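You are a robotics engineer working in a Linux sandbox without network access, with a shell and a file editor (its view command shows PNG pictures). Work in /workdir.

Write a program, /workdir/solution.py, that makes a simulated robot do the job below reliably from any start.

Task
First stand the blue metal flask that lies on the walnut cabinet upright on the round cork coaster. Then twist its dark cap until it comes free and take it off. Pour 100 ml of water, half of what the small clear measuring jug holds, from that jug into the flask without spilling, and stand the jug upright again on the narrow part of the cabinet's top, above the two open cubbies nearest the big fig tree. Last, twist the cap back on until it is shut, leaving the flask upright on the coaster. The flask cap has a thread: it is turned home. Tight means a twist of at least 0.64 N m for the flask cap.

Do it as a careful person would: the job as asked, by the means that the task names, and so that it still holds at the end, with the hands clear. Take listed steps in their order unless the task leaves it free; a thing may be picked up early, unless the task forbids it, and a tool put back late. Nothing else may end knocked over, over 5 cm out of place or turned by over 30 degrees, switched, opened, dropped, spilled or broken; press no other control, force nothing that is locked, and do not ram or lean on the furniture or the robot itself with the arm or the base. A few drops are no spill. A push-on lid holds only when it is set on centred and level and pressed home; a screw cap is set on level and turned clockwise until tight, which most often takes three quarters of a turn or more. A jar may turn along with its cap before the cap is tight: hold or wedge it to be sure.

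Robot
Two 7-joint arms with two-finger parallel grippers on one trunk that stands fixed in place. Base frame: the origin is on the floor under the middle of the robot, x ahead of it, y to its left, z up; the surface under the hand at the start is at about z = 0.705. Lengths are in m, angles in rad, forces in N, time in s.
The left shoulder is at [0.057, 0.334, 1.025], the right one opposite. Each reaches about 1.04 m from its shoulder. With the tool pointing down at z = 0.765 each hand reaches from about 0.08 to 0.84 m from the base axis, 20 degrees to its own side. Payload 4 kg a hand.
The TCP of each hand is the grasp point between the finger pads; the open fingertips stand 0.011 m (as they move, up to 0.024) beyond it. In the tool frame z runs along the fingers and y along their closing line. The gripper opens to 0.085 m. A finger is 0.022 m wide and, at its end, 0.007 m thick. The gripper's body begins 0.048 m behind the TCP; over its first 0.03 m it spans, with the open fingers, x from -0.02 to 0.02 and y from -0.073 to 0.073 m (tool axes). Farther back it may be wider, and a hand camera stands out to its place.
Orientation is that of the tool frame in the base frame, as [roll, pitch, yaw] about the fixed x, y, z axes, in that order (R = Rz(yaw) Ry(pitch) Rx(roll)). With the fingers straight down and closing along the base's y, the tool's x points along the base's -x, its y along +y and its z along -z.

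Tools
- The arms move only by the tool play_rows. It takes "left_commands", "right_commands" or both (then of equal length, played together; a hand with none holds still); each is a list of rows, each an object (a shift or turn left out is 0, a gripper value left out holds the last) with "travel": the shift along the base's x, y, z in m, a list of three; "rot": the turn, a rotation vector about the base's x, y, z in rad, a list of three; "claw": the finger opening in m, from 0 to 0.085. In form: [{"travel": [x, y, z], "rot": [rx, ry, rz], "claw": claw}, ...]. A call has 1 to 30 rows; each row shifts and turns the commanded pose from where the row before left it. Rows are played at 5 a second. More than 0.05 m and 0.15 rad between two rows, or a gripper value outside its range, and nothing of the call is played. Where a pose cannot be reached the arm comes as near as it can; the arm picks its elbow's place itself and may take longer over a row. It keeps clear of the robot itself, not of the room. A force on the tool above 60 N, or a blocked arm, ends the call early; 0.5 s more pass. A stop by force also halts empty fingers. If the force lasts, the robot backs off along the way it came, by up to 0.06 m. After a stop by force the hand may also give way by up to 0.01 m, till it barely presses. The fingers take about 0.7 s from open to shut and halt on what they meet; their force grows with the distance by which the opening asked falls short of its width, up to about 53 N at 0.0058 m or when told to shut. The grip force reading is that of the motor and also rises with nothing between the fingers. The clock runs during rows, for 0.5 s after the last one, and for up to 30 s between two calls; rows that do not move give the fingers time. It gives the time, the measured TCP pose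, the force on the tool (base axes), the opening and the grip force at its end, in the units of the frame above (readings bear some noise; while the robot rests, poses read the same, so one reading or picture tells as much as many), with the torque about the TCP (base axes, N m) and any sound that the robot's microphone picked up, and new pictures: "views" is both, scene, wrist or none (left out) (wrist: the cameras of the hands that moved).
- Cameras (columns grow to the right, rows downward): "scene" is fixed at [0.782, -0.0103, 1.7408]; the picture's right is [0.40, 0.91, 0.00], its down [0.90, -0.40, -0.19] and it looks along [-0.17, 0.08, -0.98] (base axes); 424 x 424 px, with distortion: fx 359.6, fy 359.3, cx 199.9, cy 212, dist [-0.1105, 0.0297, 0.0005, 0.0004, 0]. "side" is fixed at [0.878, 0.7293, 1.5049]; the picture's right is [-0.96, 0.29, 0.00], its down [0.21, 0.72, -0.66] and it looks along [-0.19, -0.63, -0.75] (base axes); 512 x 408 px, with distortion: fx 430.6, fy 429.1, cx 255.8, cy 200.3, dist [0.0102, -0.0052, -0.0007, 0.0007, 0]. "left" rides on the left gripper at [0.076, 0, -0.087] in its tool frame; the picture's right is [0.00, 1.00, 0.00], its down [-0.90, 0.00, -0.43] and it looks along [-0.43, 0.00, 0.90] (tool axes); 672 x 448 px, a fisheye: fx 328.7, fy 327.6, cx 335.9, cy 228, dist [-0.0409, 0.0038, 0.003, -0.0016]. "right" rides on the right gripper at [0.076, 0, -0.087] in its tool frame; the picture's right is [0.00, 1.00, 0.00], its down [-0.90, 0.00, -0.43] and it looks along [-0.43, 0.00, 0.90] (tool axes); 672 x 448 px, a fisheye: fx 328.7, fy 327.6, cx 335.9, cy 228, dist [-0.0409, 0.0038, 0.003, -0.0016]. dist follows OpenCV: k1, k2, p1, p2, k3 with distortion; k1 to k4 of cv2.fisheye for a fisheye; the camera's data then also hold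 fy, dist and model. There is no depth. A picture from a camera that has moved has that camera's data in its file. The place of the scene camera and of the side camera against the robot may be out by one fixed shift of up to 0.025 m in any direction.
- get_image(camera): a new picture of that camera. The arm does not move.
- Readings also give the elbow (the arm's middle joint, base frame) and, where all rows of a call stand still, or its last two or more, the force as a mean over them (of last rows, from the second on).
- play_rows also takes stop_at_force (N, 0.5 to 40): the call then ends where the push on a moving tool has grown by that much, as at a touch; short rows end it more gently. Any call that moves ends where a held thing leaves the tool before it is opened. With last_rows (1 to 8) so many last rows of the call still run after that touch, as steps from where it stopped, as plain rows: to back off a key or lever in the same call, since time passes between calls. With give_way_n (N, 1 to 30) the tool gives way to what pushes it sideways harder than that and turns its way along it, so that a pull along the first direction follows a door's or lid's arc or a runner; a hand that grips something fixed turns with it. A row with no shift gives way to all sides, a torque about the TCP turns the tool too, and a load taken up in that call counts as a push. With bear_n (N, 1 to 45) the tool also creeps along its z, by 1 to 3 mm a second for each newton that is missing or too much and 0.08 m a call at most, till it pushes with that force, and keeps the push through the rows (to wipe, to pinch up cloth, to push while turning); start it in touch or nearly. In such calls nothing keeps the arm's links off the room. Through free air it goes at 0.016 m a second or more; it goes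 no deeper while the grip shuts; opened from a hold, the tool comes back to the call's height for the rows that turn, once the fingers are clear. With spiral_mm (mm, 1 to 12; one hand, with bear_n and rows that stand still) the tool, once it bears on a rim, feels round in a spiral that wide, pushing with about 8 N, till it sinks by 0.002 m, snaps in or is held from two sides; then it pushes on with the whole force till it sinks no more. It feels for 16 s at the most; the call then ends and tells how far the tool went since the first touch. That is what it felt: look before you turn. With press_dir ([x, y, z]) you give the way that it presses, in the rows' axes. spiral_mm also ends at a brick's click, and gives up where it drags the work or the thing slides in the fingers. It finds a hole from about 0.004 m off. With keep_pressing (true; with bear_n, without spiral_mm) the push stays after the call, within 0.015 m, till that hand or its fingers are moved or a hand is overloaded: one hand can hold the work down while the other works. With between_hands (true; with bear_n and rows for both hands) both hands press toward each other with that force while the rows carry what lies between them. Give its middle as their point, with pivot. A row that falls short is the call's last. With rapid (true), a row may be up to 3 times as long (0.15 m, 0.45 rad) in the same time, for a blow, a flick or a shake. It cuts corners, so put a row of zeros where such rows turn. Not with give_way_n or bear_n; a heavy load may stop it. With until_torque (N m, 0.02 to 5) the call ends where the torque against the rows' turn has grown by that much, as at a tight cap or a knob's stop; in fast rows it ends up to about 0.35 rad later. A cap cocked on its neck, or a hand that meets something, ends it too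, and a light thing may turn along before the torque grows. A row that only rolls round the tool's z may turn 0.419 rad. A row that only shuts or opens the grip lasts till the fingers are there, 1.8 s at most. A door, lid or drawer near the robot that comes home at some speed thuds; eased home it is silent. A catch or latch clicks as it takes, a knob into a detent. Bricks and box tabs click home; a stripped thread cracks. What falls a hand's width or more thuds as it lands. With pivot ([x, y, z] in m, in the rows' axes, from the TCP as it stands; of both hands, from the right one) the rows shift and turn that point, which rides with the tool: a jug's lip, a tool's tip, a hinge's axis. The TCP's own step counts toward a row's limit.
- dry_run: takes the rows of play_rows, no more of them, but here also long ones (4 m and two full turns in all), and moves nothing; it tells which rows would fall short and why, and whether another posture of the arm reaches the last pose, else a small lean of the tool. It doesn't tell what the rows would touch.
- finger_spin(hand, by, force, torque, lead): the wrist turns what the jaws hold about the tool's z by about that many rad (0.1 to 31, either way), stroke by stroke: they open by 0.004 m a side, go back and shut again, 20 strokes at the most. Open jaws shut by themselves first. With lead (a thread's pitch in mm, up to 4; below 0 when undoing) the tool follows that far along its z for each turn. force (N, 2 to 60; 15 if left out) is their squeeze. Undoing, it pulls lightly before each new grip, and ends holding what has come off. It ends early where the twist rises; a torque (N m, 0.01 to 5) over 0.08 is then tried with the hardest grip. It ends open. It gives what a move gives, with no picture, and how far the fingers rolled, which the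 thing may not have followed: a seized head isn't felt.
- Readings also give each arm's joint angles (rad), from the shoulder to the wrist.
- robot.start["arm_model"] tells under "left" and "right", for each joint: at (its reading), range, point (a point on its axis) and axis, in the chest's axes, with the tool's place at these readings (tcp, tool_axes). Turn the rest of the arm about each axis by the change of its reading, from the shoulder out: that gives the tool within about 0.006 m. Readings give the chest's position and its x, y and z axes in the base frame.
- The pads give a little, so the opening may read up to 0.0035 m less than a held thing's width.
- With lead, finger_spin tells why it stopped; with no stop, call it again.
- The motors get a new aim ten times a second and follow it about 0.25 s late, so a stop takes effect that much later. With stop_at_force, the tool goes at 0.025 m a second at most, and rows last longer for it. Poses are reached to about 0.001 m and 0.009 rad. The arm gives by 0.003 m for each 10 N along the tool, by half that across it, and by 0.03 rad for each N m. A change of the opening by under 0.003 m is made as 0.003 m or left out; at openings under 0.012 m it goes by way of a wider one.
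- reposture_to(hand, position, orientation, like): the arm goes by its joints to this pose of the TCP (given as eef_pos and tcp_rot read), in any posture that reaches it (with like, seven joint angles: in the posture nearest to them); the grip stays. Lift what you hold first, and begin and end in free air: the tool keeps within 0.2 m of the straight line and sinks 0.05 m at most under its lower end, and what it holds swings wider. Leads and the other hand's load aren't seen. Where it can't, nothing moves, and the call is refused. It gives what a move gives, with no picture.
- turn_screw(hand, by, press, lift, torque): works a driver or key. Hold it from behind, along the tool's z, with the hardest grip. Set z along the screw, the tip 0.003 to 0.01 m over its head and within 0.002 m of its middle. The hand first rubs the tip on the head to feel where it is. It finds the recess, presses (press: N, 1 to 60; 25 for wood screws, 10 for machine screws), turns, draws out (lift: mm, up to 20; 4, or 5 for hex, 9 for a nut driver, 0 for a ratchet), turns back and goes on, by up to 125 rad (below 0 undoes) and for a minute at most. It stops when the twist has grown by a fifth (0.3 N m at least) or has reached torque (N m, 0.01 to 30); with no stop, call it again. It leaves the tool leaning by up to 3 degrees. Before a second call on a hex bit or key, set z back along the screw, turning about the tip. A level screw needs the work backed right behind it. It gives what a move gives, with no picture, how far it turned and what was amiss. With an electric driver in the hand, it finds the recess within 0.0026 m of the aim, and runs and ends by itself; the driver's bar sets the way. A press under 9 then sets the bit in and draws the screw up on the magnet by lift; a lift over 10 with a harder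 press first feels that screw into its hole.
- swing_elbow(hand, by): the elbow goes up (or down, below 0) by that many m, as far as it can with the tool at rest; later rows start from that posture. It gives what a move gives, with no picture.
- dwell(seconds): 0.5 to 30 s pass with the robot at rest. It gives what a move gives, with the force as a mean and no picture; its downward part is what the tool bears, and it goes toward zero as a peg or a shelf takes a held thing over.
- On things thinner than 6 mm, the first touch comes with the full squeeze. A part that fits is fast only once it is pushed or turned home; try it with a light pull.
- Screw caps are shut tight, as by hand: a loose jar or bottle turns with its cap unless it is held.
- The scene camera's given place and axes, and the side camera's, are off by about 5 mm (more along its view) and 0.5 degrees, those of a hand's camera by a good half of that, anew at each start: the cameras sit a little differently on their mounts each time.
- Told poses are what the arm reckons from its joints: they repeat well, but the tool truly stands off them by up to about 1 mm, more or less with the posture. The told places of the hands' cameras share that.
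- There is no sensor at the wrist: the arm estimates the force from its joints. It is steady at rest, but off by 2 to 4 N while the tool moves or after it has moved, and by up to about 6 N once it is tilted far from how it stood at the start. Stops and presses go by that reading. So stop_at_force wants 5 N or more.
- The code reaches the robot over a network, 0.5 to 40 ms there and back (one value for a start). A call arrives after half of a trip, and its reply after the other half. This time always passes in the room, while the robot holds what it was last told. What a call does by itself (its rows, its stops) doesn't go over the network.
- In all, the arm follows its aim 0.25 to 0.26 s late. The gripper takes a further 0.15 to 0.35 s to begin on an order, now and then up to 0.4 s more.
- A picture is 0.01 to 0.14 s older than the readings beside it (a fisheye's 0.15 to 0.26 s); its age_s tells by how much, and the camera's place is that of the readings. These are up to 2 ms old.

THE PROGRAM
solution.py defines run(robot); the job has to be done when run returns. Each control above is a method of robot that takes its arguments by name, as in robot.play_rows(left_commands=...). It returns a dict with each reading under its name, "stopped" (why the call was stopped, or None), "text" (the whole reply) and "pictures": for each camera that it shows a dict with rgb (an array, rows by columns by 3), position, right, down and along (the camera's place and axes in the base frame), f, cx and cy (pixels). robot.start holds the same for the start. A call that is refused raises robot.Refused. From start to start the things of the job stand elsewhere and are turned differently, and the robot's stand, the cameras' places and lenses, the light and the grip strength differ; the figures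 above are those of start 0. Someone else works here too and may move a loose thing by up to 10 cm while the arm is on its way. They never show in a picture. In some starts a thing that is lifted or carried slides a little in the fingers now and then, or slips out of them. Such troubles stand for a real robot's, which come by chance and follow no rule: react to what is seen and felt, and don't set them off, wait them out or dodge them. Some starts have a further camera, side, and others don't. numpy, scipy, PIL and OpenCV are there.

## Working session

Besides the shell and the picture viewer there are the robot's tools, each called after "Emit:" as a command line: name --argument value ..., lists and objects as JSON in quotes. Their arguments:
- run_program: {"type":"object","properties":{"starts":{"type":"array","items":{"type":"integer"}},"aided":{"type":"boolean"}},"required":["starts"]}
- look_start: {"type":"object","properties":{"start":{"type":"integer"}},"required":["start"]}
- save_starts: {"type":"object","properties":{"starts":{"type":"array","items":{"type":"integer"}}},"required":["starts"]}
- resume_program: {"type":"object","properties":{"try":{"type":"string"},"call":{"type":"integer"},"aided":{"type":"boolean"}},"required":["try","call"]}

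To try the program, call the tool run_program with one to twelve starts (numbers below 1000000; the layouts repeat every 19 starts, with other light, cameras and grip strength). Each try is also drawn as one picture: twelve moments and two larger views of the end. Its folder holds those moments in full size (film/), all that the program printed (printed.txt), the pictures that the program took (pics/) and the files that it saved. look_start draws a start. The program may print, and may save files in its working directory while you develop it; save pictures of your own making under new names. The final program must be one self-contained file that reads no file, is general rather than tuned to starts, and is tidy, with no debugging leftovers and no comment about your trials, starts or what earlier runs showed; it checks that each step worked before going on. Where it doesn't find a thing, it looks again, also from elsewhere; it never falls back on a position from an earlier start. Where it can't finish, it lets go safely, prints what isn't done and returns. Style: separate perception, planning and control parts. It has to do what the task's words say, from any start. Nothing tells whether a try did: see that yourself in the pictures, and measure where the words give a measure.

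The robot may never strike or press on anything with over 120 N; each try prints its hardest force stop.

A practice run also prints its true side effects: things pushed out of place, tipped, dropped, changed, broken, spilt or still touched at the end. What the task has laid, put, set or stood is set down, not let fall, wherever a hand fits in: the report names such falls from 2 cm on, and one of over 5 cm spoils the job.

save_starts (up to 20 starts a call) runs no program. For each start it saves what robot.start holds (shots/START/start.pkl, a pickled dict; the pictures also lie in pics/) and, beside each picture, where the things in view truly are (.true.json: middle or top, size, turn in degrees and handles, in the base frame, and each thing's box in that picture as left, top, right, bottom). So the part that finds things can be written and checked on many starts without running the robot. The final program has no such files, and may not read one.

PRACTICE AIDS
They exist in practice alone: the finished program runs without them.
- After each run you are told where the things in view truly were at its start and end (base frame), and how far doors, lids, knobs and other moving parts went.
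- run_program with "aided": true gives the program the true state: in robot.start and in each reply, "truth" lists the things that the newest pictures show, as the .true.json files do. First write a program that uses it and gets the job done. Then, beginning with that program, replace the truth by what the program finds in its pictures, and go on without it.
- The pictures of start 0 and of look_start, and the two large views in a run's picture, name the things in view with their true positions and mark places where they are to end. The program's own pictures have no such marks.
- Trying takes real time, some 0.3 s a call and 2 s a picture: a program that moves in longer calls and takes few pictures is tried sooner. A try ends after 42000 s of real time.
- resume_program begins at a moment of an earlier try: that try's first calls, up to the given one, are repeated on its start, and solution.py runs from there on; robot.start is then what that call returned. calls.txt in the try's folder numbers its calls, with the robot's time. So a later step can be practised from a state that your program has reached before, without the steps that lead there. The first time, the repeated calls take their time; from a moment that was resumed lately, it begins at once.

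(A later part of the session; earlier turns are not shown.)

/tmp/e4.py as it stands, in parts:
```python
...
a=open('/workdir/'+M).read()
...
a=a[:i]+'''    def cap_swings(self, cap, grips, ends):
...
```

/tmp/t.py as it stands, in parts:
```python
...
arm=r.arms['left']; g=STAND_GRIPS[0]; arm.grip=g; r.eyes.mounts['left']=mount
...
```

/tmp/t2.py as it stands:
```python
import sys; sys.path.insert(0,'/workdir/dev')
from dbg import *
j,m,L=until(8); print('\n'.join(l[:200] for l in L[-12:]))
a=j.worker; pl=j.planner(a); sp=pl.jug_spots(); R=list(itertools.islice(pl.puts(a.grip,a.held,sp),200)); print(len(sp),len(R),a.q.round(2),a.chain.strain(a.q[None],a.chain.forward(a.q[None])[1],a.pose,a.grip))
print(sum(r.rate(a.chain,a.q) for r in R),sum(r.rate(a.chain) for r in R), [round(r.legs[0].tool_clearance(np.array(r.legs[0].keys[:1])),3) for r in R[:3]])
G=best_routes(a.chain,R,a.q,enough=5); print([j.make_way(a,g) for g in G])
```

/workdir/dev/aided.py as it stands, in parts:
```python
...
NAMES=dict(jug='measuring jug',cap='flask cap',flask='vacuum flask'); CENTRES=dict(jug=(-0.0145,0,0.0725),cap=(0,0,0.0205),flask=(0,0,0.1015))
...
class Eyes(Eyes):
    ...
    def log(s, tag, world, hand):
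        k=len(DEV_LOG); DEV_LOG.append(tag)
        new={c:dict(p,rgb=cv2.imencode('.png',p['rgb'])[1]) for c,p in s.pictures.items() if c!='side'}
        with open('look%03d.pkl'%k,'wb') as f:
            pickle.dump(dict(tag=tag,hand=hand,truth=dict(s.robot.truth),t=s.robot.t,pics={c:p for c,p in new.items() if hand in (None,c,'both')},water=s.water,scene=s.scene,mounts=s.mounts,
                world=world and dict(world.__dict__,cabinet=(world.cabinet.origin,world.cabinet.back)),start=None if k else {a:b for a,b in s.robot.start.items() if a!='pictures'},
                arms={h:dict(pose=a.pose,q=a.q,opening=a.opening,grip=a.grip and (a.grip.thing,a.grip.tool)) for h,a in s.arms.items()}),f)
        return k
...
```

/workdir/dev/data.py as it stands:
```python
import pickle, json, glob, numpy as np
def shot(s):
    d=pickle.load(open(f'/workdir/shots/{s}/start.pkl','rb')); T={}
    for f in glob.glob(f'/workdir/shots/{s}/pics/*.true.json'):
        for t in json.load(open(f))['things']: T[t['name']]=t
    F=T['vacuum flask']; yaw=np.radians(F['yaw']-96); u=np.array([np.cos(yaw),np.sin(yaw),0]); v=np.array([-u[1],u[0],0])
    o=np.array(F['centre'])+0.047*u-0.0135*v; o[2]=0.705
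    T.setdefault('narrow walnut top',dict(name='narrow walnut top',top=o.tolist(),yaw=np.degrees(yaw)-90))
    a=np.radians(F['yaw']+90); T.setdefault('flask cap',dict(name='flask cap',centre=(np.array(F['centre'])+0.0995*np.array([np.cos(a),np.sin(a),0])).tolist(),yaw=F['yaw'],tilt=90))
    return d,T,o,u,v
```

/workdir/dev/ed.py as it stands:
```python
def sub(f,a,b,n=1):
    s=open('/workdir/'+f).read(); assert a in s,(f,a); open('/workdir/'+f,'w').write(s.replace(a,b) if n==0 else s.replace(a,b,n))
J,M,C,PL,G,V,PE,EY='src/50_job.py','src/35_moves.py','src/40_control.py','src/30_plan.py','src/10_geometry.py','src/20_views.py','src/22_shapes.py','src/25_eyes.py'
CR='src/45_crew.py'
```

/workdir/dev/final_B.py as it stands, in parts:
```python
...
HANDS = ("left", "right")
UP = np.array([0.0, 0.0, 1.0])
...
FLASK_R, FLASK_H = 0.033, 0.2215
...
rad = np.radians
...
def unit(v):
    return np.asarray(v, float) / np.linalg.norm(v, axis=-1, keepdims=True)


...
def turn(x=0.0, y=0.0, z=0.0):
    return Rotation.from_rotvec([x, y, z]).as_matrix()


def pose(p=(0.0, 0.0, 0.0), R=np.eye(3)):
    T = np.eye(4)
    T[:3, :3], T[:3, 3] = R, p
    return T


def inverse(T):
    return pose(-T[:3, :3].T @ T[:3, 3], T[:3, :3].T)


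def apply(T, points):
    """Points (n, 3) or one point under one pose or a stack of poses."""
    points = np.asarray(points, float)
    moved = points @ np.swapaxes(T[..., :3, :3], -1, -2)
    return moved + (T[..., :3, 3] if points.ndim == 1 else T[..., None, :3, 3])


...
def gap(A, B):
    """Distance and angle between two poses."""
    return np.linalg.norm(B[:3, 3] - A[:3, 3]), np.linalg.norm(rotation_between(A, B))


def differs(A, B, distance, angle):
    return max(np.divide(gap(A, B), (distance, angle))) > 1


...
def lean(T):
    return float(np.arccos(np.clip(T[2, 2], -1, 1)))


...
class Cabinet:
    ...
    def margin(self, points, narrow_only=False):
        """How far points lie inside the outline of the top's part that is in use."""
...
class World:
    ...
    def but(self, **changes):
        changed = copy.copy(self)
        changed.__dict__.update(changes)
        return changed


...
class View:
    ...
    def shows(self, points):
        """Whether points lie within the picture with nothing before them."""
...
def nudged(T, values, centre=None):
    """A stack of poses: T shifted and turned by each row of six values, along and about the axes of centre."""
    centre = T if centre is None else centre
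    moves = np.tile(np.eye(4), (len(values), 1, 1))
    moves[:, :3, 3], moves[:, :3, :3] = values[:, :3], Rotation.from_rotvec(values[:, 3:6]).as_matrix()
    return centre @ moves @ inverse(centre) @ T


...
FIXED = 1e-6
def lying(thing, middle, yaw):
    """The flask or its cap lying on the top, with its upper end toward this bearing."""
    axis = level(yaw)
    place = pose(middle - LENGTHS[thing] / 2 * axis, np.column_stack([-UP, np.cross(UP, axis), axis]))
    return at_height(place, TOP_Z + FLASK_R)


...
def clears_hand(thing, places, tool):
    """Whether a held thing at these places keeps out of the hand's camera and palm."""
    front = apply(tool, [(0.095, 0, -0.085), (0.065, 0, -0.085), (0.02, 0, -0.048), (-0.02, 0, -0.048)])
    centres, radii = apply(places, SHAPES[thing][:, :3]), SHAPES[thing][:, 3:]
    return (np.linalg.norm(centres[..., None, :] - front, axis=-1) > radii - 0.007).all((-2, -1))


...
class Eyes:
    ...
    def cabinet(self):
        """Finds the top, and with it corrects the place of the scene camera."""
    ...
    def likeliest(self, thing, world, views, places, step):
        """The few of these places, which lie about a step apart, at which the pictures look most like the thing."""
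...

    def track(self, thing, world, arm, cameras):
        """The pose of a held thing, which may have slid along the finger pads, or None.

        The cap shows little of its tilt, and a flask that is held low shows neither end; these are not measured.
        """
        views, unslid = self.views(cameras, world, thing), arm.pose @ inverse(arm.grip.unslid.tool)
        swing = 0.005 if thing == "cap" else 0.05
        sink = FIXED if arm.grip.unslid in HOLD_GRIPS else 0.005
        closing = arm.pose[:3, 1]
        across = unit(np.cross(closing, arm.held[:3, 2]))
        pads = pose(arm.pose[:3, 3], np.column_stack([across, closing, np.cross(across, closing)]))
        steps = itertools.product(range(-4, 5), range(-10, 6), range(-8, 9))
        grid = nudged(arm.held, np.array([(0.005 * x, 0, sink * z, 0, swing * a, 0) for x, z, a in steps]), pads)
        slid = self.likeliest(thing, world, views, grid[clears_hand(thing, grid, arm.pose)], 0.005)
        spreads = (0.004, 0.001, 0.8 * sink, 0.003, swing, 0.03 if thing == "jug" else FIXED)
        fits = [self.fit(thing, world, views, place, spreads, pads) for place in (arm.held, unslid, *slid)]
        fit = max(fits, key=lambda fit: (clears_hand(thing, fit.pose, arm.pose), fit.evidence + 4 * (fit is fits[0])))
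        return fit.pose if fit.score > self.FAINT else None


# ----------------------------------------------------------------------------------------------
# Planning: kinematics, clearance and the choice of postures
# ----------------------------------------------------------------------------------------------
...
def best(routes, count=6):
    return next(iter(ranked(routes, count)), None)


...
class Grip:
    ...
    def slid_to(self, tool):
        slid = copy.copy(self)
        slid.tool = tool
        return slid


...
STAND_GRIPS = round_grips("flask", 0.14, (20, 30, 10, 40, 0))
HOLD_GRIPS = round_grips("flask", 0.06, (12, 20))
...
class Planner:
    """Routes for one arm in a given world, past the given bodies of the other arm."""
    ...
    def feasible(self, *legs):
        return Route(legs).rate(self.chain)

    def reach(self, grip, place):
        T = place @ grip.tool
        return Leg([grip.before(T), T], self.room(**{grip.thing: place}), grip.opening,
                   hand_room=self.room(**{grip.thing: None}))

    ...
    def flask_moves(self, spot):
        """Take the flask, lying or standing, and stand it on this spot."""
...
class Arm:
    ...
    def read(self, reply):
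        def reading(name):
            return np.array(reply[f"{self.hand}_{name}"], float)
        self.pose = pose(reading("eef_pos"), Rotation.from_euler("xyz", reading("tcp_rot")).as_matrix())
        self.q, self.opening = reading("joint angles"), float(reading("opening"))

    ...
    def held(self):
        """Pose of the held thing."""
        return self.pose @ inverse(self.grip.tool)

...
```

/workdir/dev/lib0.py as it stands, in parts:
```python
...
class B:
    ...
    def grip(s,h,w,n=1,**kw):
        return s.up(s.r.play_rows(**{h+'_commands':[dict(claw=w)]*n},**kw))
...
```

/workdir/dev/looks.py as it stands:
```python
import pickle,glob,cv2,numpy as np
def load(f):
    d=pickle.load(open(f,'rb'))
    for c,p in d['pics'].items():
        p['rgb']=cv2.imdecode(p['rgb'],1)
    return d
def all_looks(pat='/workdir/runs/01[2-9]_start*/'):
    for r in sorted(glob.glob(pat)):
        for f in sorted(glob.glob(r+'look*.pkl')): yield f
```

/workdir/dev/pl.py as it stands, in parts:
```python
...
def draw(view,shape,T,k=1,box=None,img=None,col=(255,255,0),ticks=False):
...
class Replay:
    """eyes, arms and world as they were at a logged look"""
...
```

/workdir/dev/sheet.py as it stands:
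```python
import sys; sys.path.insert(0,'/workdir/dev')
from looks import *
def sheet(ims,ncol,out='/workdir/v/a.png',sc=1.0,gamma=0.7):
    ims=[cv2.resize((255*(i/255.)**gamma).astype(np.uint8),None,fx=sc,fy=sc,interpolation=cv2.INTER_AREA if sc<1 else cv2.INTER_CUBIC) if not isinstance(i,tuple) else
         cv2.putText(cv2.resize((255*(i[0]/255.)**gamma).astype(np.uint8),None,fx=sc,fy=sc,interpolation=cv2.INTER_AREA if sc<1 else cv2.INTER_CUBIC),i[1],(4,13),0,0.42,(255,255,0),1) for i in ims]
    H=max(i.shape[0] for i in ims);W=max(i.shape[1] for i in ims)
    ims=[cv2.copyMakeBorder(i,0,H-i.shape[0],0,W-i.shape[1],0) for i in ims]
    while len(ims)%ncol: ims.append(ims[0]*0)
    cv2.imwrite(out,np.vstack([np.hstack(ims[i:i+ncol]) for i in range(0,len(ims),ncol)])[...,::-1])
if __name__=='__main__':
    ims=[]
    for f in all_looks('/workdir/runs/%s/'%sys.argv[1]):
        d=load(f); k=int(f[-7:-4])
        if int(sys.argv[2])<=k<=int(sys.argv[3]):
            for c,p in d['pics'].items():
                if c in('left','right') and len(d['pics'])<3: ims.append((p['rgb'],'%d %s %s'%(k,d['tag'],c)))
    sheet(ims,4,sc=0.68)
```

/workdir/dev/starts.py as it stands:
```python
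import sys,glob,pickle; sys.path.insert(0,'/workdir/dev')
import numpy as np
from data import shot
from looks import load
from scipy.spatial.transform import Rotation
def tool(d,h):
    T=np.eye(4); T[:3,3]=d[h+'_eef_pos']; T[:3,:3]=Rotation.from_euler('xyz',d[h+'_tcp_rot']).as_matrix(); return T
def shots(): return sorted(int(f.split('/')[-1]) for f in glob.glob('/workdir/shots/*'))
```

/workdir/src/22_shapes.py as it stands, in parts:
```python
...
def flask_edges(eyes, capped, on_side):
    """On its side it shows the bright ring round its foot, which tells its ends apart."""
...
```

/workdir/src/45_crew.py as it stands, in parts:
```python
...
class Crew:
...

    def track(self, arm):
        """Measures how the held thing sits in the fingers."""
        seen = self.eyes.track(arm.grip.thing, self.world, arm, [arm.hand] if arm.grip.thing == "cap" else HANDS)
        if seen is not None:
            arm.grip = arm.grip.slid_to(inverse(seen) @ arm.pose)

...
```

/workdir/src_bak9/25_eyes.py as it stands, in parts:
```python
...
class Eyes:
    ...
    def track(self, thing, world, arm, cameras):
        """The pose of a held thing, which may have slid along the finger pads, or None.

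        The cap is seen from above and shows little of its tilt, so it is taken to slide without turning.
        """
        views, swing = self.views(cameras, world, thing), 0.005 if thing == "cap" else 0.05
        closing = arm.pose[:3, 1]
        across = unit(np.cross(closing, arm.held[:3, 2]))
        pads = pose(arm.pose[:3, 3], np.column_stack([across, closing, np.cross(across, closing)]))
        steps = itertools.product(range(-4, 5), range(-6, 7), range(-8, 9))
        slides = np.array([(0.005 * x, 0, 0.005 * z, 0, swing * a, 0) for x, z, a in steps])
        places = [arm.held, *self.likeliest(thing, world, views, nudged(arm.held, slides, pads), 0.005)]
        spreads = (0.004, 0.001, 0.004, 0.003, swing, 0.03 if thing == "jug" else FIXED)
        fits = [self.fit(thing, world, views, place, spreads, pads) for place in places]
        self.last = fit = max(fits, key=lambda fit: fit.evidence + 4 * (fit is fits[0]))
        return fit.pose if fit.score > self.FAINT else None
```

```bash
cd /workdir; for s in 12 6; do echo == $s; grep -n -B6 -A5 'did not get' runs/030_start$s/log.txt | cut -c1-250; done
```

```text
== 12
103-FAKE skew dz 0.032 dx 0.001 a -7
104-  #96 t159.6 play l n14 [0.6822, 0.6958, 0.8827] o0.0852 F[-1.6, 0.1, -2.6] M[-0.27, -0.32, -0.1] q[-1.51, 1.63, -1.38, 1.52, 0.24, 0.15, 1.41] | lag[0, 1, -1]
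105-  #97 t161.4 play l n1 [0.6822, 0.6956, 0.8827] o0.0656 F[-2.1, -0.5, -2.7] M[-0.23, -0.37, -0.05] q[-1.51, 1.63, -1.37, 1.52, 0.24, 0.15, 1.41] | lag[0, 1, -1] flask[0.682, 0.696, 0.813] y-61 t0
106-  #98 t163.8 play l n7 [0.682, 0.6951, 0.9427] o0.0652 F[-2.5, 0.5, -4.6] M[-0.09, -0.22, -0.33] q[-1.51, 1.49, -1.38, 1.53, 0.19, 0.16, 1.33] | lag[-1, 0, -1] HELD flask d[-84, -1, 15] dt-7 | flask[0.683, 0.696, 0.819] y-58 t0 cap[0.683, 0.695, 
107-  #99 t165.3 play l n5 [0.682, 0.6964, 0.9363] o0.0652 F[-5.2, -1.8, 30.6] M[-0.71, -0.55, -0.05] q[-1.48, 1.4, -1.3, 1.51, 0.16, 0.19, 1.26] | lag[0, 1, 25] HELD flask d[-82, -1, 22] dt-1 | flask[0.679, 0.698, 0.813] y-58 t1 cap[0.681, 0.697, 0.
108-  #100 t166.7 play l n4 [0.6812, 0.6971, 0.9363] o0.0652 F[-3.5, 2.0, -2.5] M[-0.15, -0.47, -0.22] q[-1.48, 1.4, -1.3, 1.52, 0.17, 0.19, 1.26] | lag[-1, 1, 0] HELD flask d[-82, -1, 23] dt0 | flask[0.679, 0.698, 0.813] y-57 t1 cap[0.681, 0.697, 0.
109:Trouble: the left hand did not get where it should.
110-  #101 t168.0 play l n1 [0.6813, 0.6967, 0.9353] o0.0852 F[-4.1, 0.6, -1.0] M[-0.13, -0.39, 0.09] q[-1.48, 1.4, -1.3, 1.52, 0.17, 0.18, 1.26] | lag[0, 0, -1] flask[0.677, 0.699, 0.813] y-57 t0 cap[0.677, 0.699, 0.912] y-57 t0
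111-  #102 t170.5 play l n10 [0.5868, 0.7124, 0.9669] o0.0852 F[-0.8, -1.0, -1.6] M[0.18, -0.12, -0.06] q[-1.72, 1.33, -1.35, 1.67, 0.12, 0.27, 1.3] | lag[-1, 0, 0] flask[0.677, 0.699, 0.812] y-57 t0
112-  #103 t172.5 play l n6 [0.4012, 0.7656, 0.9787] o0.0852 F[-1.6, -0.9, -1.0] M[0.04, -0.23, 0.11] q[-2.07, 1.3, -1.4, 1.58, 0.12, 0.79, 1.41] | lag[-1, 0, 0]
113-  look52 locate flask left ok 0.78 n123 d0.50 at [0.678, 0.698, 0.711] moved [-3, 3, 0] a0 ERR [1, -1, 0] a0 (1.6s)
114-  look53 locate jug left ok 0.61 n193 d0.54 at [0.615, 0.507, 0.705] moved [1, 0, 0] a0 ERR [0, -1, 0] a0 (0.1s)
== 6
246-  look107 locate flask left ok 0.67 n63 d0.24 at [0.97, -0.07, 0.711] moved [-1, 0, 0] a0 ERR [-1, 0, 0] a0 (2.2s)
247-FAKE skew dz 0.007 dx 0.000 a 1
248-  #255 t411.6 play l n13 [0.9702, -0.0696, 0.7781] o0.0852 F[2.1, -1.9, 0.8] M[-0.17, 0.66, 0.06] q[0.24, 1.76, -1.15, 0.45, 0.11, -0.28, 1.09] | lag[0, 1, 0]
249-  #256 t413.4 play l n1 [0.9701, -0.0697, 0.7785] o0.0644 F[2.0, -1.7, 1.0] M[-0.19, 0.69, 0.02] q[0.24, 1.76, -1.15, 0.46, 0.11, -0.28, 1.09] | lag[0, 1, 0] flask[0.971, -0.069, 0.812] y-122 t0 cap[0.971, -0.069, 0.912] y-122 t0
250-  #257 t415.4 play l n7 [0.966, -0.069, 0.8151] o0.0644 F[2.6, -0.9, -2.8] M[-0.29, 0.55, -0.19] q[0.2, 1.66, -1.08, 0.58, -0.14, -0.32, 1.24] | lag[-4, 1, -23] HELD flask d[-7, -1, 2] dt-1 | flask[0.968, -0.069, 0.849] y-122 t1 cap[0.97, -0.069,
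251-  #258 t416.8 play l n4 [0.966, -0.0693, 0.8152] o0.0644 F[1.9, -0.5, -2.6] M[-0.19, 0.56, -0.09] q[0.2, 1.66, -1.08, 0.58, -0.12, -0.32, 1.22] | lag[0, 0, 0] HELD flask d[-7, -1, 2] dt-1 |
252:Trouble: the left hand did not get where it should.
253-  #259 t418.0 play l n1 [0.966, -0.0693, 0.8152] o0.0852 F[1.2, -0.4, 0.7] M[-0.06, 0.67, -0.01] q[0.2, 1.67, -1.08, 0.58, -0.12, -0.32, 1.22] | lag[0, 0, 0] flask[0.962, -0.076, 0.814] y-124 t4 cap[0.958, -0.082, 0.914] y-124 t4
254-  #260 t420.6 play l n10 [0.8767, -0.0294, 0.8394] o0.0852 F[2.8, -1.7, 0.1] M[-0.02, 0.53, -0.06] q[-0.03, 1.54, -1.09, 1.21, -0.07, -0.7, 1.18] | lag[-1, 1, 0] flask[0.965, -0.07, 0.813] y-124 t0 cap[0.965, -0.071, 0.912] y-124 t0
255-  #261 t424.6 play l n13 [0.8523, 0.2347, 0.9254] o0.0852 F[1.9, -1.0, -1.1] M[-0.36, 0.37, -0.22] q[-0.48, 1.57, -1.29, 0.54, -0.07, 1.13, 1.63] | lag[0, 0, 0] flask[0.965, -0.07, 0.812] y-124 t0 cap[0.965, -0.07, 0.912] y-124 t0
256-  look108 locate flask left ok 0.79 n123 d0.50 at [0.965, -0.07, 0.711] moved [-6, 0, 0] a0 ERR [0, 0, 0] a0 (2.0s)
257-  look109 locate jug left NONE 0.24 n62 (0.6s)
```

```bash
cd /workdir; grep -n 'look2[3-9] \|look3[0-6] ' runs/030_start0/log.txt | cut -c1-60 | head -3; awk '/look24 /{p=1} p{print} /look36 /{exit}' runs/030_start0/log.txt | sed 's/ q\[[^]]*\]//' | cut -c1-260
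```

```text
49:  look23 locate flask left ok 0.64 n140 d0.32 at [0.864, 
56:  look24 locate jug scene ok 0.67 n174 d1.03 at [0.758, -
57:  look25 locate coaster scene NONE 0.16 n72 (0.1s)
  look24 locate jug scene ok 0.67 n174 d1.03 at [0.758, -0.231, 0.705] moved [0, 1, 0] a1 ERR [0, 1, 0] a0 (7.4s)
  look25 locate coaster scene NONE 0.16 n72 (0.1s)
  look26 locate coaster right ok 0.76 n72 d0.50 at [0.684, 0.01, 0.711] moved [2, -2, 0] a0 ERR [1, -2, 0] a0 (2.0s)
  look27 track flask left NONE 0.18 n151 lean 4.2 slide [-52, 1, 5] a4.2 ERR [-143, 11, -79] dt-76.8 (2.4s)
  #55 t130.3 play l n2 [0.6822, 0.0132, 0.9557] o0.0652 F[-1.1, 1.6, -1.3] M[-0.43, 0.35, -0.07] | lag[0, 0, 0] HELD flask d[89, -10, 82] dt80 | flask[0.79, -0.03, 0.953] y-104 t81 cap[0.698, 0.006, 0.969] y-104 t81
  look28 track flask left NONE 0.18 n146 lean 0.9 slide [-49, 1, 11] a0.9 ERR [-138, 11, -71] dt-80.1 (6.6s)
  #59 t134.2 play l n8 [0.6815, 0.0129, 0.8913] o0.0637 F[-2.0, 3.8, 6.2] M[-0.37, 0.01, 0.0] | lag[-1, 0, 5] HELD flask d[-6, -3, 78] dt23 | flask[0.742, -0.015, 0.81] y-86 t25 cap[0.703, 0.002, 0.9] y-86 t25
  #60 t135.4 play l n3 [0.683, 0.0121, 0.8923] o0.0637 F[-4.1, 3.6, 11.7] M[-0.49, -0.03, -0.03] | lag[1, -1, 6] HELD flask d[-6, -2, 79] dt24 | flask[0.743, -0.016, 0.81] y-86 t25 cap[0.704, 0.0, 0.9] y-86 t25
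  #61 t136.9 play l n14 [0.6826, 0.0114, 0.8915] o0.0637 F[-1.4, 2.8, 2.1] M[-0.08, 0.38, -0.12] STOP stopped in row 5 (left hand): the force on the tool changed by as much as was asked; the commanded pose now li | lag[0, -1, 42] HELD flask d[-7, -2, 78] dt23 
  #62 t138.5 play l n16 [0.6836, 0.0114, 0.8907] o0.0637 F[-1.6, 2.4, 1.5] M[-0.36, -0.15, 0.06] STOP stopped in row 5 (left hand): the force on the tool changed by as much as was asked; the commanded pose now li | lag[1, -1, 42] HELD flask d[-7, -2, 78] dt22 
  look29 track flask left ok 0.34 n129 lean 26.2 slide [31, 0, 2] a24.9 ERR [47, 1, -65] dt0.2 (6.3s)
  #66 t143.1 play l n10 [0.6599, 0.0256, 0.8736] o0.0634 F[-0.1, 3.8, 4.7] M[-0.33, -0.63, -0.19] | lag[1, 1, 4] HELD flask d[21, -2, 77] dt40 | flask[0.739, -0.012, 0.801] y-87 t41 cap[0.68, 0.015, 0.877] y-87 t41
  #67 t144.0 play l n2 [0.6581, 0.0237, 0.8702] o0.0634 F[-2.3, 3.6, 5.0] M[-0.55, -0.51, -0.05] | lag[-1, -1, 0] HELD flask d[25, -2, 76] dt42 | flask[0.739, -0.015, 0.8] y-88 t43 cap[0.678, 0.013, 0.873] y-88 t43
  #68 t147.3 play l n14 [0.6572, 0.0242, 0.8293] o0.0634 F[-1.3, 1.4, 0.6] M[-0.36, -0.26, 0.09] | lag[-2, 0, -3] HELD flask d[56, -2, 66] dt57 | flask[0.755, -0.024, 0.784] y-94 t58 cap[0.679, 0.013, 0.837] y-94 t58
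  look30 track flask left NONE 0.21 n181 lean 14.8 slide [-50, 1, 34] a13.9 ERR [-114, 2, -30] dt-43.2 (5.9s)
  #72 t150.6 play l n1 [0.6577, 0.0238, 0.8285] o0.0853 F[-2.2, 1.2, -0.1] M[-0.29, -0.28, 0.0] | lag[-1, -1, -4] flask[0.722, 0.0, 0.743] y-116 t90 coaster[0.684, 0.012, 0.708] y-175 t0 cap[0.633, 0.044, 0.744] y-116 t90
  #73 t153.3 play l n10 [0.6063, 0.0502, 0.91] o0.0853 F[0.1, 1.3, 1.1] M[-0.29, -0.01, -0.16] | lag[-1, 0, -5] flask[0.723, 0.001, 0.743] y-116 t89 cap[0.634, 0.046, 0.744] y-116 t89
  #74 t154.4 play l n3 [0.6076, 0.0498, 0.9142] o0.0853 F[0.1, 1.6, 0.8] M[-0.45, 0.08, -0.23] | lag[0, -1, 0]
  look31 locate flask left ok 0.54 n109 d0.29 at [0.619, 0.054, 0.738] moved [28, -4, 27] a93 ERR [-14, 7, -5] a1 (2.7s)
  look32 locate coaster left NONE 0.05 n65 (0.1s)
  look33 locate flask scene ok 0.73 n109 d0.98 at [0.813, -0.045, 0.738] moved [15, -9, 0] a180 ERR [2, -2, -5] a179 (1.3s)
  look34 locate jug scene ok 0.64 n174 d1.03 at [0.757, -0.231, 0.705] moved [0, 0, 0] a1 ERR [-1, 0, 0] a0 (0.1s)
  look35 locate coaster scene NONE 0.08 n69 (0.1s)
STEP stand_flask worker right t156
  #78 t157.7 play r n2 [0.6164, -0.2147, 1.021] o0.0853 F[-0.4, -2.0, 1.6] M[0.13, -0.03, 0.0] | lag[0, 0, 0]
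  #79 t162.6 repo l n0 [0.6139, 0.0443, 0.876] o0.0853 F[-0.6, 0.6, 1.4] M[-0.04, -0.11, 0.2] |
  #80 t166.4 repo l n0 [0.6251, 0.0398, 0.8469] o0.0853 F[-0.2, 1.7, 1.0] M[-0.33, -0.15, -0.05] |
  #81 t170.2 repo l n0 [0.6429, 0.0411, 0.8248] o0.0853 F[-0.3, 0.9, 1.3] M[-0.31, 0.02, -0.02] |
  look36 locate flask left NONE 0.38 n101 (3.7s)
```

```bash
cd /workdir; python3 - <<'E'
exec(open('/workdir/dev/pl.py').read())
from PIL import Image
ims=[]
for run,k in (('runs/030_start0',27),('runs/030_start0',29),('runs/030_start22',38)):
    d=load('%s/look%03d.pkl'%(run,k)); ims.append(np.vstack([cv2.resize(d['pics'][h]['rgb'],(504,336)) for h in HANDS]))
Image.fromarray(np.hstack(ims)).save('v/a.png')
E
```

```text
(no output)
```

View /workdir/v/a.png

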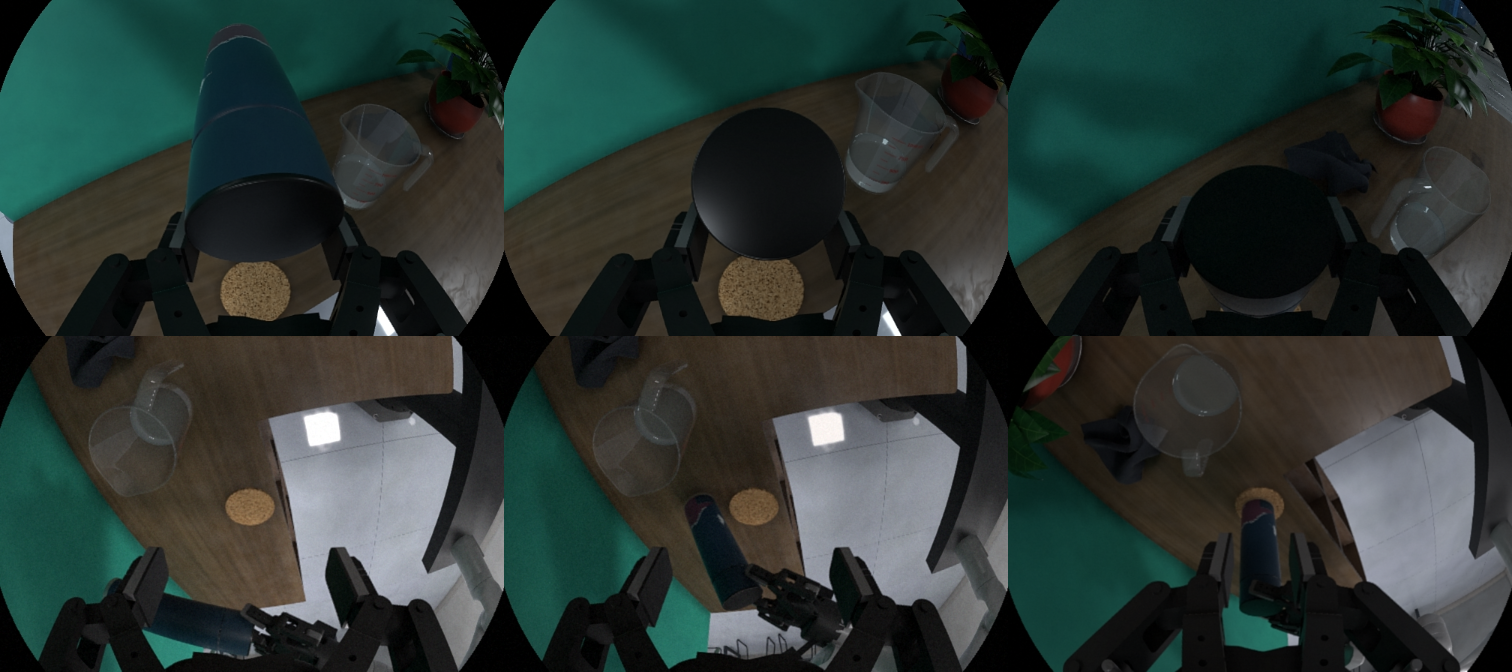

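```bash
cd /workdir; python3 - <<'E'
exec(open('/workdir/dev/ed.py').read())
sub(EY,'''        The cap shows little of its tilt, and a flask that is held low shows neither end; these are not measured.
        """
        views, unslid = self.views(cameras, world, thing), arm.pose @ inverse(arm.grip.unslid.tool)
        swing = 0.005 if thing == "cap" else 0.05
        sink = FIXED if arm.grip.unslid in HOLD_GRIPS else 0.005
''','''        The cap shows little of its tilt, which is not measured. The flask can slide and swing much further.
        """
        views, unslid = self.views(cameras, world, thing), arm.pose @ inverse(arm.grip.unslid.tool)
        swing = 0.005 if thing == "cap" else 0.05
        sinks, swings = (17, 15) if thing == "flask" else (10, 8)
''')
sub(EY,'''        steps = itertools.product(range(-4, 5), range(-10, 6), range(-8, 9))
        grid = nudged(arm.held, np.array([(0.005 * x, 0, sink * z, 0, swing * a, 0) for x, z, a in steps]), pads)
''','''        angles = [swing * a * max(abs(a) / 8, 1) for a in range(-swings, swings + 1)]
        steps = itertools.product(range(-4, 5), range(-sinks, 6), angles)
        grid = nudged(arm.held, np.array([(0.005 * x, 0, 0.005 * z, 0, a, 0) for x, z, a in steps]), pads)
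''')
sub(EY,"(0.004, 0.001, 0.8 * sink, 0.003,","(0.004, 0.001, 0.004, 0.003,")
E
cat > dev/t_skew.py <<'E'
exec(open('/workdir/dev/pl.py').read())
import re
part=int(sys.argv[1]); own=len(sys.argv)>2
for run in sorted(glob.glob('runs/030_start*'))[part::2]:
    for m in re.finditer(r'look(\d+) track flask (\w+) .*ERR (\[.*?\])',open(run+'/log.txt').read()):
        r=Replay(run,int(m[1])); th,h='flask',m[2]; arm=r.arms[h]
        g=min(STAND_GRIPS+HOLD_GRIPS,key=lambda g:gap(g.tool,arm.grip.tool)[0]+.1*gap(g.tool,arm.grip.tool)[1]); arm.grip=g.slid_to(arm.grip.tool); t=r.T.get(NAMES[th])
        fits=[]; F=r.eyes.fit
        r.eyes.fit=lambda *a,**k:(fits.append(F(*a,**k)),fits[-1])[1]
        t0=time.time(); P=r.eyes.track(th,r.world,arm,[h] if own else HANDS)
        if P is None: print(run[5:],m[1],'low' if g in HOLD_GRIPS else 'high','999 None',m[3],flush=True); continue
        f=next(f for f in fits if f.pose is P); rival=max([x.evidence for x in fits if differs(x.pose,P,.012,.1) and clears_hand(th,x.pose,arm.pose)],default=0)
        print(run[5:],m[1],'low' if g in HOLD_GRIPS else 'high','%.1f %.1f'%(1000*np.linalg.norm(apply(P,CENTRES[th])-t['centre']),np.degrees(lean(P))-t['tilt']),'s%.2f ev%.0f/%.0f'%(f.score,f.evidence,rival),'was',m[3],'%.1fs'%(time.time()-t0),flush=True)
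E
export OMP_NUM_THREADS=1; timeout 560 python3 dev/t_skew.py 0 > /tmp/a0.txt & timeout 560 python3 dev/t_skew.py 1 > /tmp/a1.txt; wait; cat /tmp/a0.txt /tmp/a1.txt > /tmp/a.txt; wc -l /tmp/a.txt; awk '$4>3.5' /tmp/a.txt; grep -E 'start0 (27|28|29|30) |start22 3[89] ' /tmp/a.txt; tail -2 /tmp/a.txt
```

```text
228 /tmp/a.txt
030_start0 27 high 999 None [-143, 11, -79]
030_start0 28 high 999 None [-138, 11, -71]
030_start0 29 high 80.3 0.2 s0.34 ev9/7 was [47, 1, -65] 1.8s
030_start0 30 high 999 None [-114, 2, -30]
030_start31 67 low 4.6 0.6 s0.70 ev72/27 was [3, 1, -1] 1.6s
030_start31 68 low 3.9 0.4 s0.70 ev71/22 was [1, 0, -2] 1.6s
030_start9 39 high 3.8 -0.5 s0.53 ev51/20 was [-4, 0, 0] 2.4s
030_start0 27 high 999 None [-143, 11, -79]
030_start0 28 high 999 None [-138, 11, -71]
030_start0 29 high 80.3 0.2 s0.34 ev9/7 was [47, 1, -65] 1.8s
030_start0 30 high 999 None [-114, 2, -30]
030_start22 38 high 1.7 -0.3 s0.63 ev68/1 was [21, 1, -8] 1.9s
030_start22 39 high 0.9 0.2 s0.60 ev63/-4 was [87, 0, -32] 1.9s
030_start9 83 low 1.7 0.3 s0.72 ev79/33 was [2, 1, -1] 1.8s
030_start9 84 low 1.4 0.4 s0.72 ev79/35 was [1, 0, 1] 1.8s
```

```bash
cd /workdir; python3 - <<'E'
exec(open('/workdir/dev/ed.py').read())
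sub(EY,'''        grid = nudged(arm.held, np.array([(0.005 * x, 0, 0.005 * z, 0, a, 0) for x, z, a in steps]), pads)
''','''        grid = nudged(arm.held, np.array([(*0.005 * turn(y=a) @ (x, 0, z), 0, a, 0) for x, z, a in steps]), pads)
''')
sub(EY,"(17, 15) if","(17, 17) if")
E
export OMP_NUM_THREADS=1; (sed 's/030_start\*/030_start0/' dev/t_skew.py > /tmp/t.py; python3 /tmp/t.py 0 | head -8) & (timeout 500 python3 dev/t_skew.py 1 own > /tmp/b1.txt; wc -l /tmp/b1.txt; awk '$4>3.5' /tmp/b1.txt); wait
```

```text
030_start0 27 high 999 None [-143, 11, -79]
030_start0 28 high 999 None [-138, 11, -71]
030_start0 29 high 1.7 0.3 s0.65 ev65/11 was [47, 1, -65] 2.5s
030_start0 30 high 1.5 -0.1 s0.56 ev76/31 was [-114, 2, -30] 2.9s
030_start0 44 high 2.4 -0.2 s0.58 ev63/26 was [0, 2, 1] 2.5s
030_start0 45 high 3.4 -1.3 s0.56 ev59/17 was [0, 3, 2] 3.0s
030_start0 46 high 2.9 -0.7 s0.64 ev78/23 was [0, 2, 2] 3.2s
030_start0 55 high 1.2 0.2 s0.69 ev96/31 was [0, 0, 1] 2.7s
108 /tmp/b1.txt
030_start1 99 low 32.9 0.9 s0.67 ev26/24 was [0, -1, 0] 1.1s
030_start12 67 low 51.0 0.7 s0.59 ev25/25 was [2, 1, -1] 1.0s
030_start12 78 low 51.1 1.1 s0.68 ev31/27 was [-1, 0, 0] 1.1s
030_start12 79 low 56.5 0.4 s0.66 ev29/28 was [-1, 0, 1] 1.0s
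030_start16 66 low 9.2 0.0 s0.59 ev19/21 was [4, 0, -1] 1.1s
030_start16 67 low 4.5 0.4 s0.67 ev24/26 was [0, -1, 0] 1.1s
030_start16 77 low 49.8 0.6 s0.61 ev26/24 was [0, 0, 1] 1.0s
030_start16 78 low 40.6 0.6 s0.70 ev31/29 was [-1, -1, 0] 1.0s
030_start3 71 low 5.8 -0.1 s0.65 ev24/27 was [-7, 0, 2] 1.0s
030_start3 72 low 6.7 1.1 s0.63 ev23/25 was [-8, 0, 3] 1.0s
030_start3 73 low 6.8 0.8 s0.61 ev22/23 was [-7, 0, 2] 1.2s
030_start3 82 low 54.6 -1.6 s0.66 ev26/24 was [-1, 1, 0] 1.1s
030_start5 67 low 42.1 0.3 s0.59 ev25/24 was [1, 0, -1] 1.0s
030_start5 68 low 54.7 0.6 s0.66 ev31/27 was [0, 0, 0] 1.1s
030_start5 78 low 54.1 0.1 s0.59 ev23/22 was [1, 0, -2] 1.0s
030_start5 79 low 58.8 0.3 s0.62 ev26/26 was [1, 0, -1] 1.0s
030_start9 71 low 4.5 0.1 s0.58 ev19/21 was [-5, 1, 2] 1.0s
030_start9 72 low 4.2 0.5 s0.59 ev20/22 was [-4, 1, 2] 1.1s
030_start9 73 low 4.8 0.2 s0.57 ev19/20 was [-5, 1, 1] 1.0s
030_start9 82 low 26.7 1.1 s0.55 ev21/20 was [5, 1, -1] 1.0s
030_start9 83 low 54.3 0.9 s0.63 ev31/30 was [2, 1, -1] 1.0sTraceback (most recent call last):
  File "/tmp/t.py", line 13, in <module>
    print(run[5:],m[1],'low' if g in HOLD_GRIPS else 'high','%.1f %.1f'%(1000*np.linalg.norm(apply(P,CENTRES[th])-t['centre']),np.degrees(lean(P))-t['tilt']),'s%.2f ev%.0f/%.0f'%(f.score,f.evidence,rival),'was',m[3],'%.1fs'%(time.time()-t0),flush=True)
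    ~~~~~^^^^^^^^^^^^^^^^^^^^^^^^^^^^^^^^^^^^^^^^^^^^^^^^^^^^^^^^^^^^^^^^^^^^^^^^^^^^^^^^^^^^^^^^^^^^^^^^^^^^^^^^^^^^^^^^^^^^^^^^^^^^^^^^^^^^^^^^^^^^^^^^^^^^^^^^^^^^^^^^^^^^^^^^^^^^^^^^^^^^^^^^^^^^^^^^^^^^^^^^^^^^^^^^^^^^^^^^^^^^^^^^^^^^^^^^^^^^^^^^^^^
BrokenPipeError: [Errno 32] Broken pipe
Exception ignored on flushing sys.stdout:
BrokenPipeError: [Errno 32] Broken pipe
```

```bash
cd /workdir; python3 - <<'E'
exec(open('/workdir/dev/ed.py').read())
s=open('/workdir/'+EY).read(); i=s.index('    def track(self')
s=s[:i]+'''    def track(self, thing, world, arm, cameras):
        """The pose of a held thing, which may have slid along the finger pads, or None.

        The cap shows little of its tilt, and a flask that is held low may show neither end; these are not measured.
        """
        views, unslid = self.views(cameras, world, thing), arm.pose @ inverse(arm.grip.unslid.tool)
        ends = apply(arm.held, np.outer((0, FLASK_H), UP))
        sink = FIXED if arm.grip.unslid in HOLD_GRIPS and not any(view.shows(ends).all() for view in views) else 0.005
        swing = 0.005 if thing == "cap" else 0.05
        sinks, swings = (17, 32) if thing == "flask" else (10, 8)
        closing = arm.pose[:3, 1]
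        across = unit(np.cross(closing, arm.held[:3, 2]))
        pads = pose(arm.pose[:3, 3], np.column_stack([across, closing, np.cross(across, closing)]))
        shifts = np.array([(0.005 * x, 0, sink * z, 0, 0, 0) for x in range(-4, 5) for z in range(-sinks, 6)])
        turns = np.outer(range(-swings, swings + 1), (0, 0, 0, 0, swing, 0))
        grid = np.concatenate([nudged(place, turns, pads) for place in nudged(arm.held, shifts, pads)])
        slid = self.likeliest(thing, world, views, grid[clears_hand(thing, grid, arm.pose)], 0.005)
        spreads = (0.004, 0.001, 0.8 * sink, 0.003, swing, 0.03 if thing == "jug" else FIXED)
        fits = [self.fit(thing, world, views, place, spreads, pads) for place in (arm.held, unslid, *slid)]
        fit = max(fits, key=lambda fit: (clears_hand(thing, fit.pose, arm.pose), fit.evidence + 4 * (fit is fits[0])))
        return fit.pose if fit.score > self.FAINT else None
'''
open('/workdir/'+EY,'w').write(s)
E
export OMP_NUM_THREADS=1; timeout 570 python3 dev/t_skew.py 0 > /tmp/a0.txt & timeout 570 python3 dev/t_skew.py 1 > /tmp/a1.txt; wait; cat /tmp/a0.txt /tmp/a1.txt > /tmp/a.txt; wc -l /tmp/a.txt; awk '$4>3.5' /tmp/a.txt; grep -E 'start0 (27|28|29|30) |start22 3[89] ' /tmp/a.txt; tail -2 /tmp/a.txt
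```

```text
228 /tmp/a.txt
030_start0 27 high 999 None [-143, 11, -79]
030_start0 28 high 999 None [-138, 11, -71]
030_start0 99 low 6.0 0.5 s0.49 ev36/-13 was [-6, -1, 2] 1.9s
030_start0 101 low 5.4 0.1 s0.51 ev41/0 was [-5, 0, 2] 1.9s
030_start22 77 low 7.7 -0.1 s0.50 ev37/-10 was [-8, 0, 1] 2.1s
030_start22 79 low 8.2 0.2 s0.49 ev36/-16 was [-8, 0, 1] 3.2s
030_start22 89 low 3.8 0.3 s0.46 ev15/-2 was [4, 0, 1] 2.9s
030_start31 67 low 4.6 0.6 s0.70 ev72/27 was [3, 1, -1] 2.6s
030_start31 68 low 3.9 0.4 s0.70 ev71/22 was [1, 0, -2] 2.5s
030_start6 74 low 7.5 -0.4 s0.40 ev20/-13 was [4, 0, -2] 2.6s
030_start6 75 low 3.9 -0.4 s0.56 ev34/-17 was [4, 1, -1] 2.1s
030_start16 66 low 8.9 0.2 s0.47 ev32/-19 was [4, 0, -1] 2.4s
030_start3 71 low 7.6 -0.8 s0.52 ev40/-8 was [-7, 0, 2] 2.1s
030_start0 27 high 999 None [-143, 11, -79]
030_start0 28 high 999 None [-138, 11, -71]
030_start0 29 high 1.7 0.3 s0.65 ev65/11 was [47, 1, -65] 4.6s
030_start0 30 high 1.6 0.1 s0.56 ev77/33 was [-114, 2, -30] 5.3s
030_start22 38 high 1.7 -0.3 s0.63 ev68/7 was [21, 1, -8] 3.4s
030_start22 39 high 1.3 0.1 s0.60 ev63/4 was [87, 0, -32] 3.5s
030_start9 83 low 1.7 0.3 s0.72 ev79/33 was [2, 1, -1] 3.1s
030_start9 84 low 1.4 0.4 s0.72 ev79/32 was [1, 0, 1] 3.1s
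```

```bash
cd /workdir; python3 - <<'E'
exec(open('/workdir/dev/ed.py').read())
sub(EY,'''        ends = apply(arm.held, np.outer((0, FLASK_H), UP))
        sink = FIXED if arm.grip.unslid in HOLD_GRIPS and not any(view.shows(ends).all() for view in views) else 0.005
''','''        top_shows = any(view.shows(apply(arm.held, FLASK_H * UP)) for view in views)
        sink = FIXED if arm.grip.unslid in HOLD_GRIPS and not top_shows else 0.005
''')
E
cat > /tmp/t.py <<'E'
exec(open('/workdir/dev/pl.py').read())
from PIL import Image
r=Replay('runs/030_start0',28); arm=r.arms['left']; arm.grip=STAND_GRIPS[0]; t=r.T; c=np.array(t['vacuum flask']['centre']); a=unit(np.array(t['flask cap']['centre'])-c)
x=unit(np.cross(arm.pose[:3,1],a)); P=pose(c-0.1015*a,np.column_stack([x,np.cross(a,x),a]))
print(apply(inverse(P),arm.pose[:3,3]), np.degrees(np.arccos(a@arm.held[:3,2])), clears_hand('flask',P,arm.pose))
vs=r.eyes.views(HANDS,r.world,'flask'); f=r.eyes.fit('flask',r.world,vs,P,(.004,.001,.004,.003,.05,FIXED),arm.pose); print(f.score,f.count,f.evidence)
Image.fromarray(np.hstack([draw(vs[0],lambda e:flask_edges(e,True,True),f.pose,3)[:448,:672],draw(vs[1],lambda e:flask_edges(e,True,True),f.pose,1)])).save('v/a.png')
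E
export OMP_NUM_THREADS=1; python3 /tmp/t.py; sed "s/^        fits=\[\]; F=/        if g not in HOLD_GRIPS: continue\n        fits=[]; F=/" dev/t_skew.py > /tmp/t2.py; python3 /tmp/t2.py 0 > /tmp/a0.txt & python3 /tmp/t2.py 1 > /tmp/a1.txt; wait; cat /tmp/a0.txt /tmp/a1.txt | awk '$4>3.5'; cat /tmp/a0.txt /tmp/a1.txt | wc -l
```

```text
[ 0.0159 -0.0007  0.2166] 90.77967297012773 True
0.5828783217870414 184 57.878394426686015
030_start22 89 low 3.8 0.3 s0.46 ev15/-2 was [4, 0, 1] 2.3s
030_start31 67 low 4.6 0.6 s0.70 ev72/27 was [3, 1, -1] 2.4s
030_start31 68 low 3.9 0.4 s0.70 ev71/22 was [1, 0, -2] 2.3s
030_start6 75 low 3.9 -0.4 s0.56 ev34/-17 was [4, 1, -1] 2.0s
72
```

```bash
cd /workdir; cat > dev/t_lying.py <<'E'
exec(open('/workdir/dev/pl.py').read())
r=Replay('runs/030_start3',30); W=r.world; print(W.seat,W.jug[:3,3],W.cabinet.origin)
for mid in ([0.759,-0.293,0],[0.80,-0.2,0],[0.85,0.0,0],[0.75,0.1,0],[0.9,-0.15,0]):
    out=''
    for yaw in range(-180,180,30):
        w=W.but(flask=lying('flask',np.array(mid),rad(yaw)),cap=None,capped=True); s=''
        if w.cabinet.margin(apply(w.flask,np.outer((0,FLASK_H),UP))).min()<0: out+=' %d:off'%yaw; continue
        for h,a in r.arms.items():
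            p=Planner(a.chain,w); take=any(p.feasible(p.reach(g,w.flask)) for g in STAND_GRIPS)
            s+=h[0].upper() if best(p.flask_moves(W.seat),1) else h[0] if take else '-'
        out+=' %d:%s'%(yaw,s)
    print(mid,out,flush=True)
E
OMP_NUM_THREADS=1 python3 dev/t_lying.py; sed -n 1,3p runs/029_start1029/printed.txt
```

```text
[ 0.6976 -0.2254  0.711 ] [ 0.6107 -0.4814  0.705 ] [0.8116 0.0675 0.705 ]
[0.759, -0.293, 0]  -180:-R -150:-R -120:-- -90:-r -60:-r -30:-- 0:-- 30:-- 60:-r 90:-r 120:lR 150:lR
[0.8, -0.2, 0]  -180:-R -150:-R -120:-R -90:-- -60:-- -30:-- 0:-- 30:-- 60:-- 90:-- 120:lR 150:LR
[0.85, 0.0, 0]  -180:LR -150:-R -120:-R -90:-- -60:-- -30:-- 0:-- 30:-- 60:-- 90:-- 120:L- 150:L-
[0.75, 0.1, 0]  -180:LR -150:LR -120:lR -90:-r -60:-- -30:-- 0:-- 30:-- 60:-- 90:L- 120:L- 150:L-
[0.9, -0.15, 0]  -180:off -150:-r -120:-r -90:-- -60:-- -30:-- 0:off 30:-- 60:-- 90:-- 120:-- 150:-r
Trouble: the flask is out of reach.
Trouble: the flask is out of reach.
Trouble: the flask is out of reach.
```

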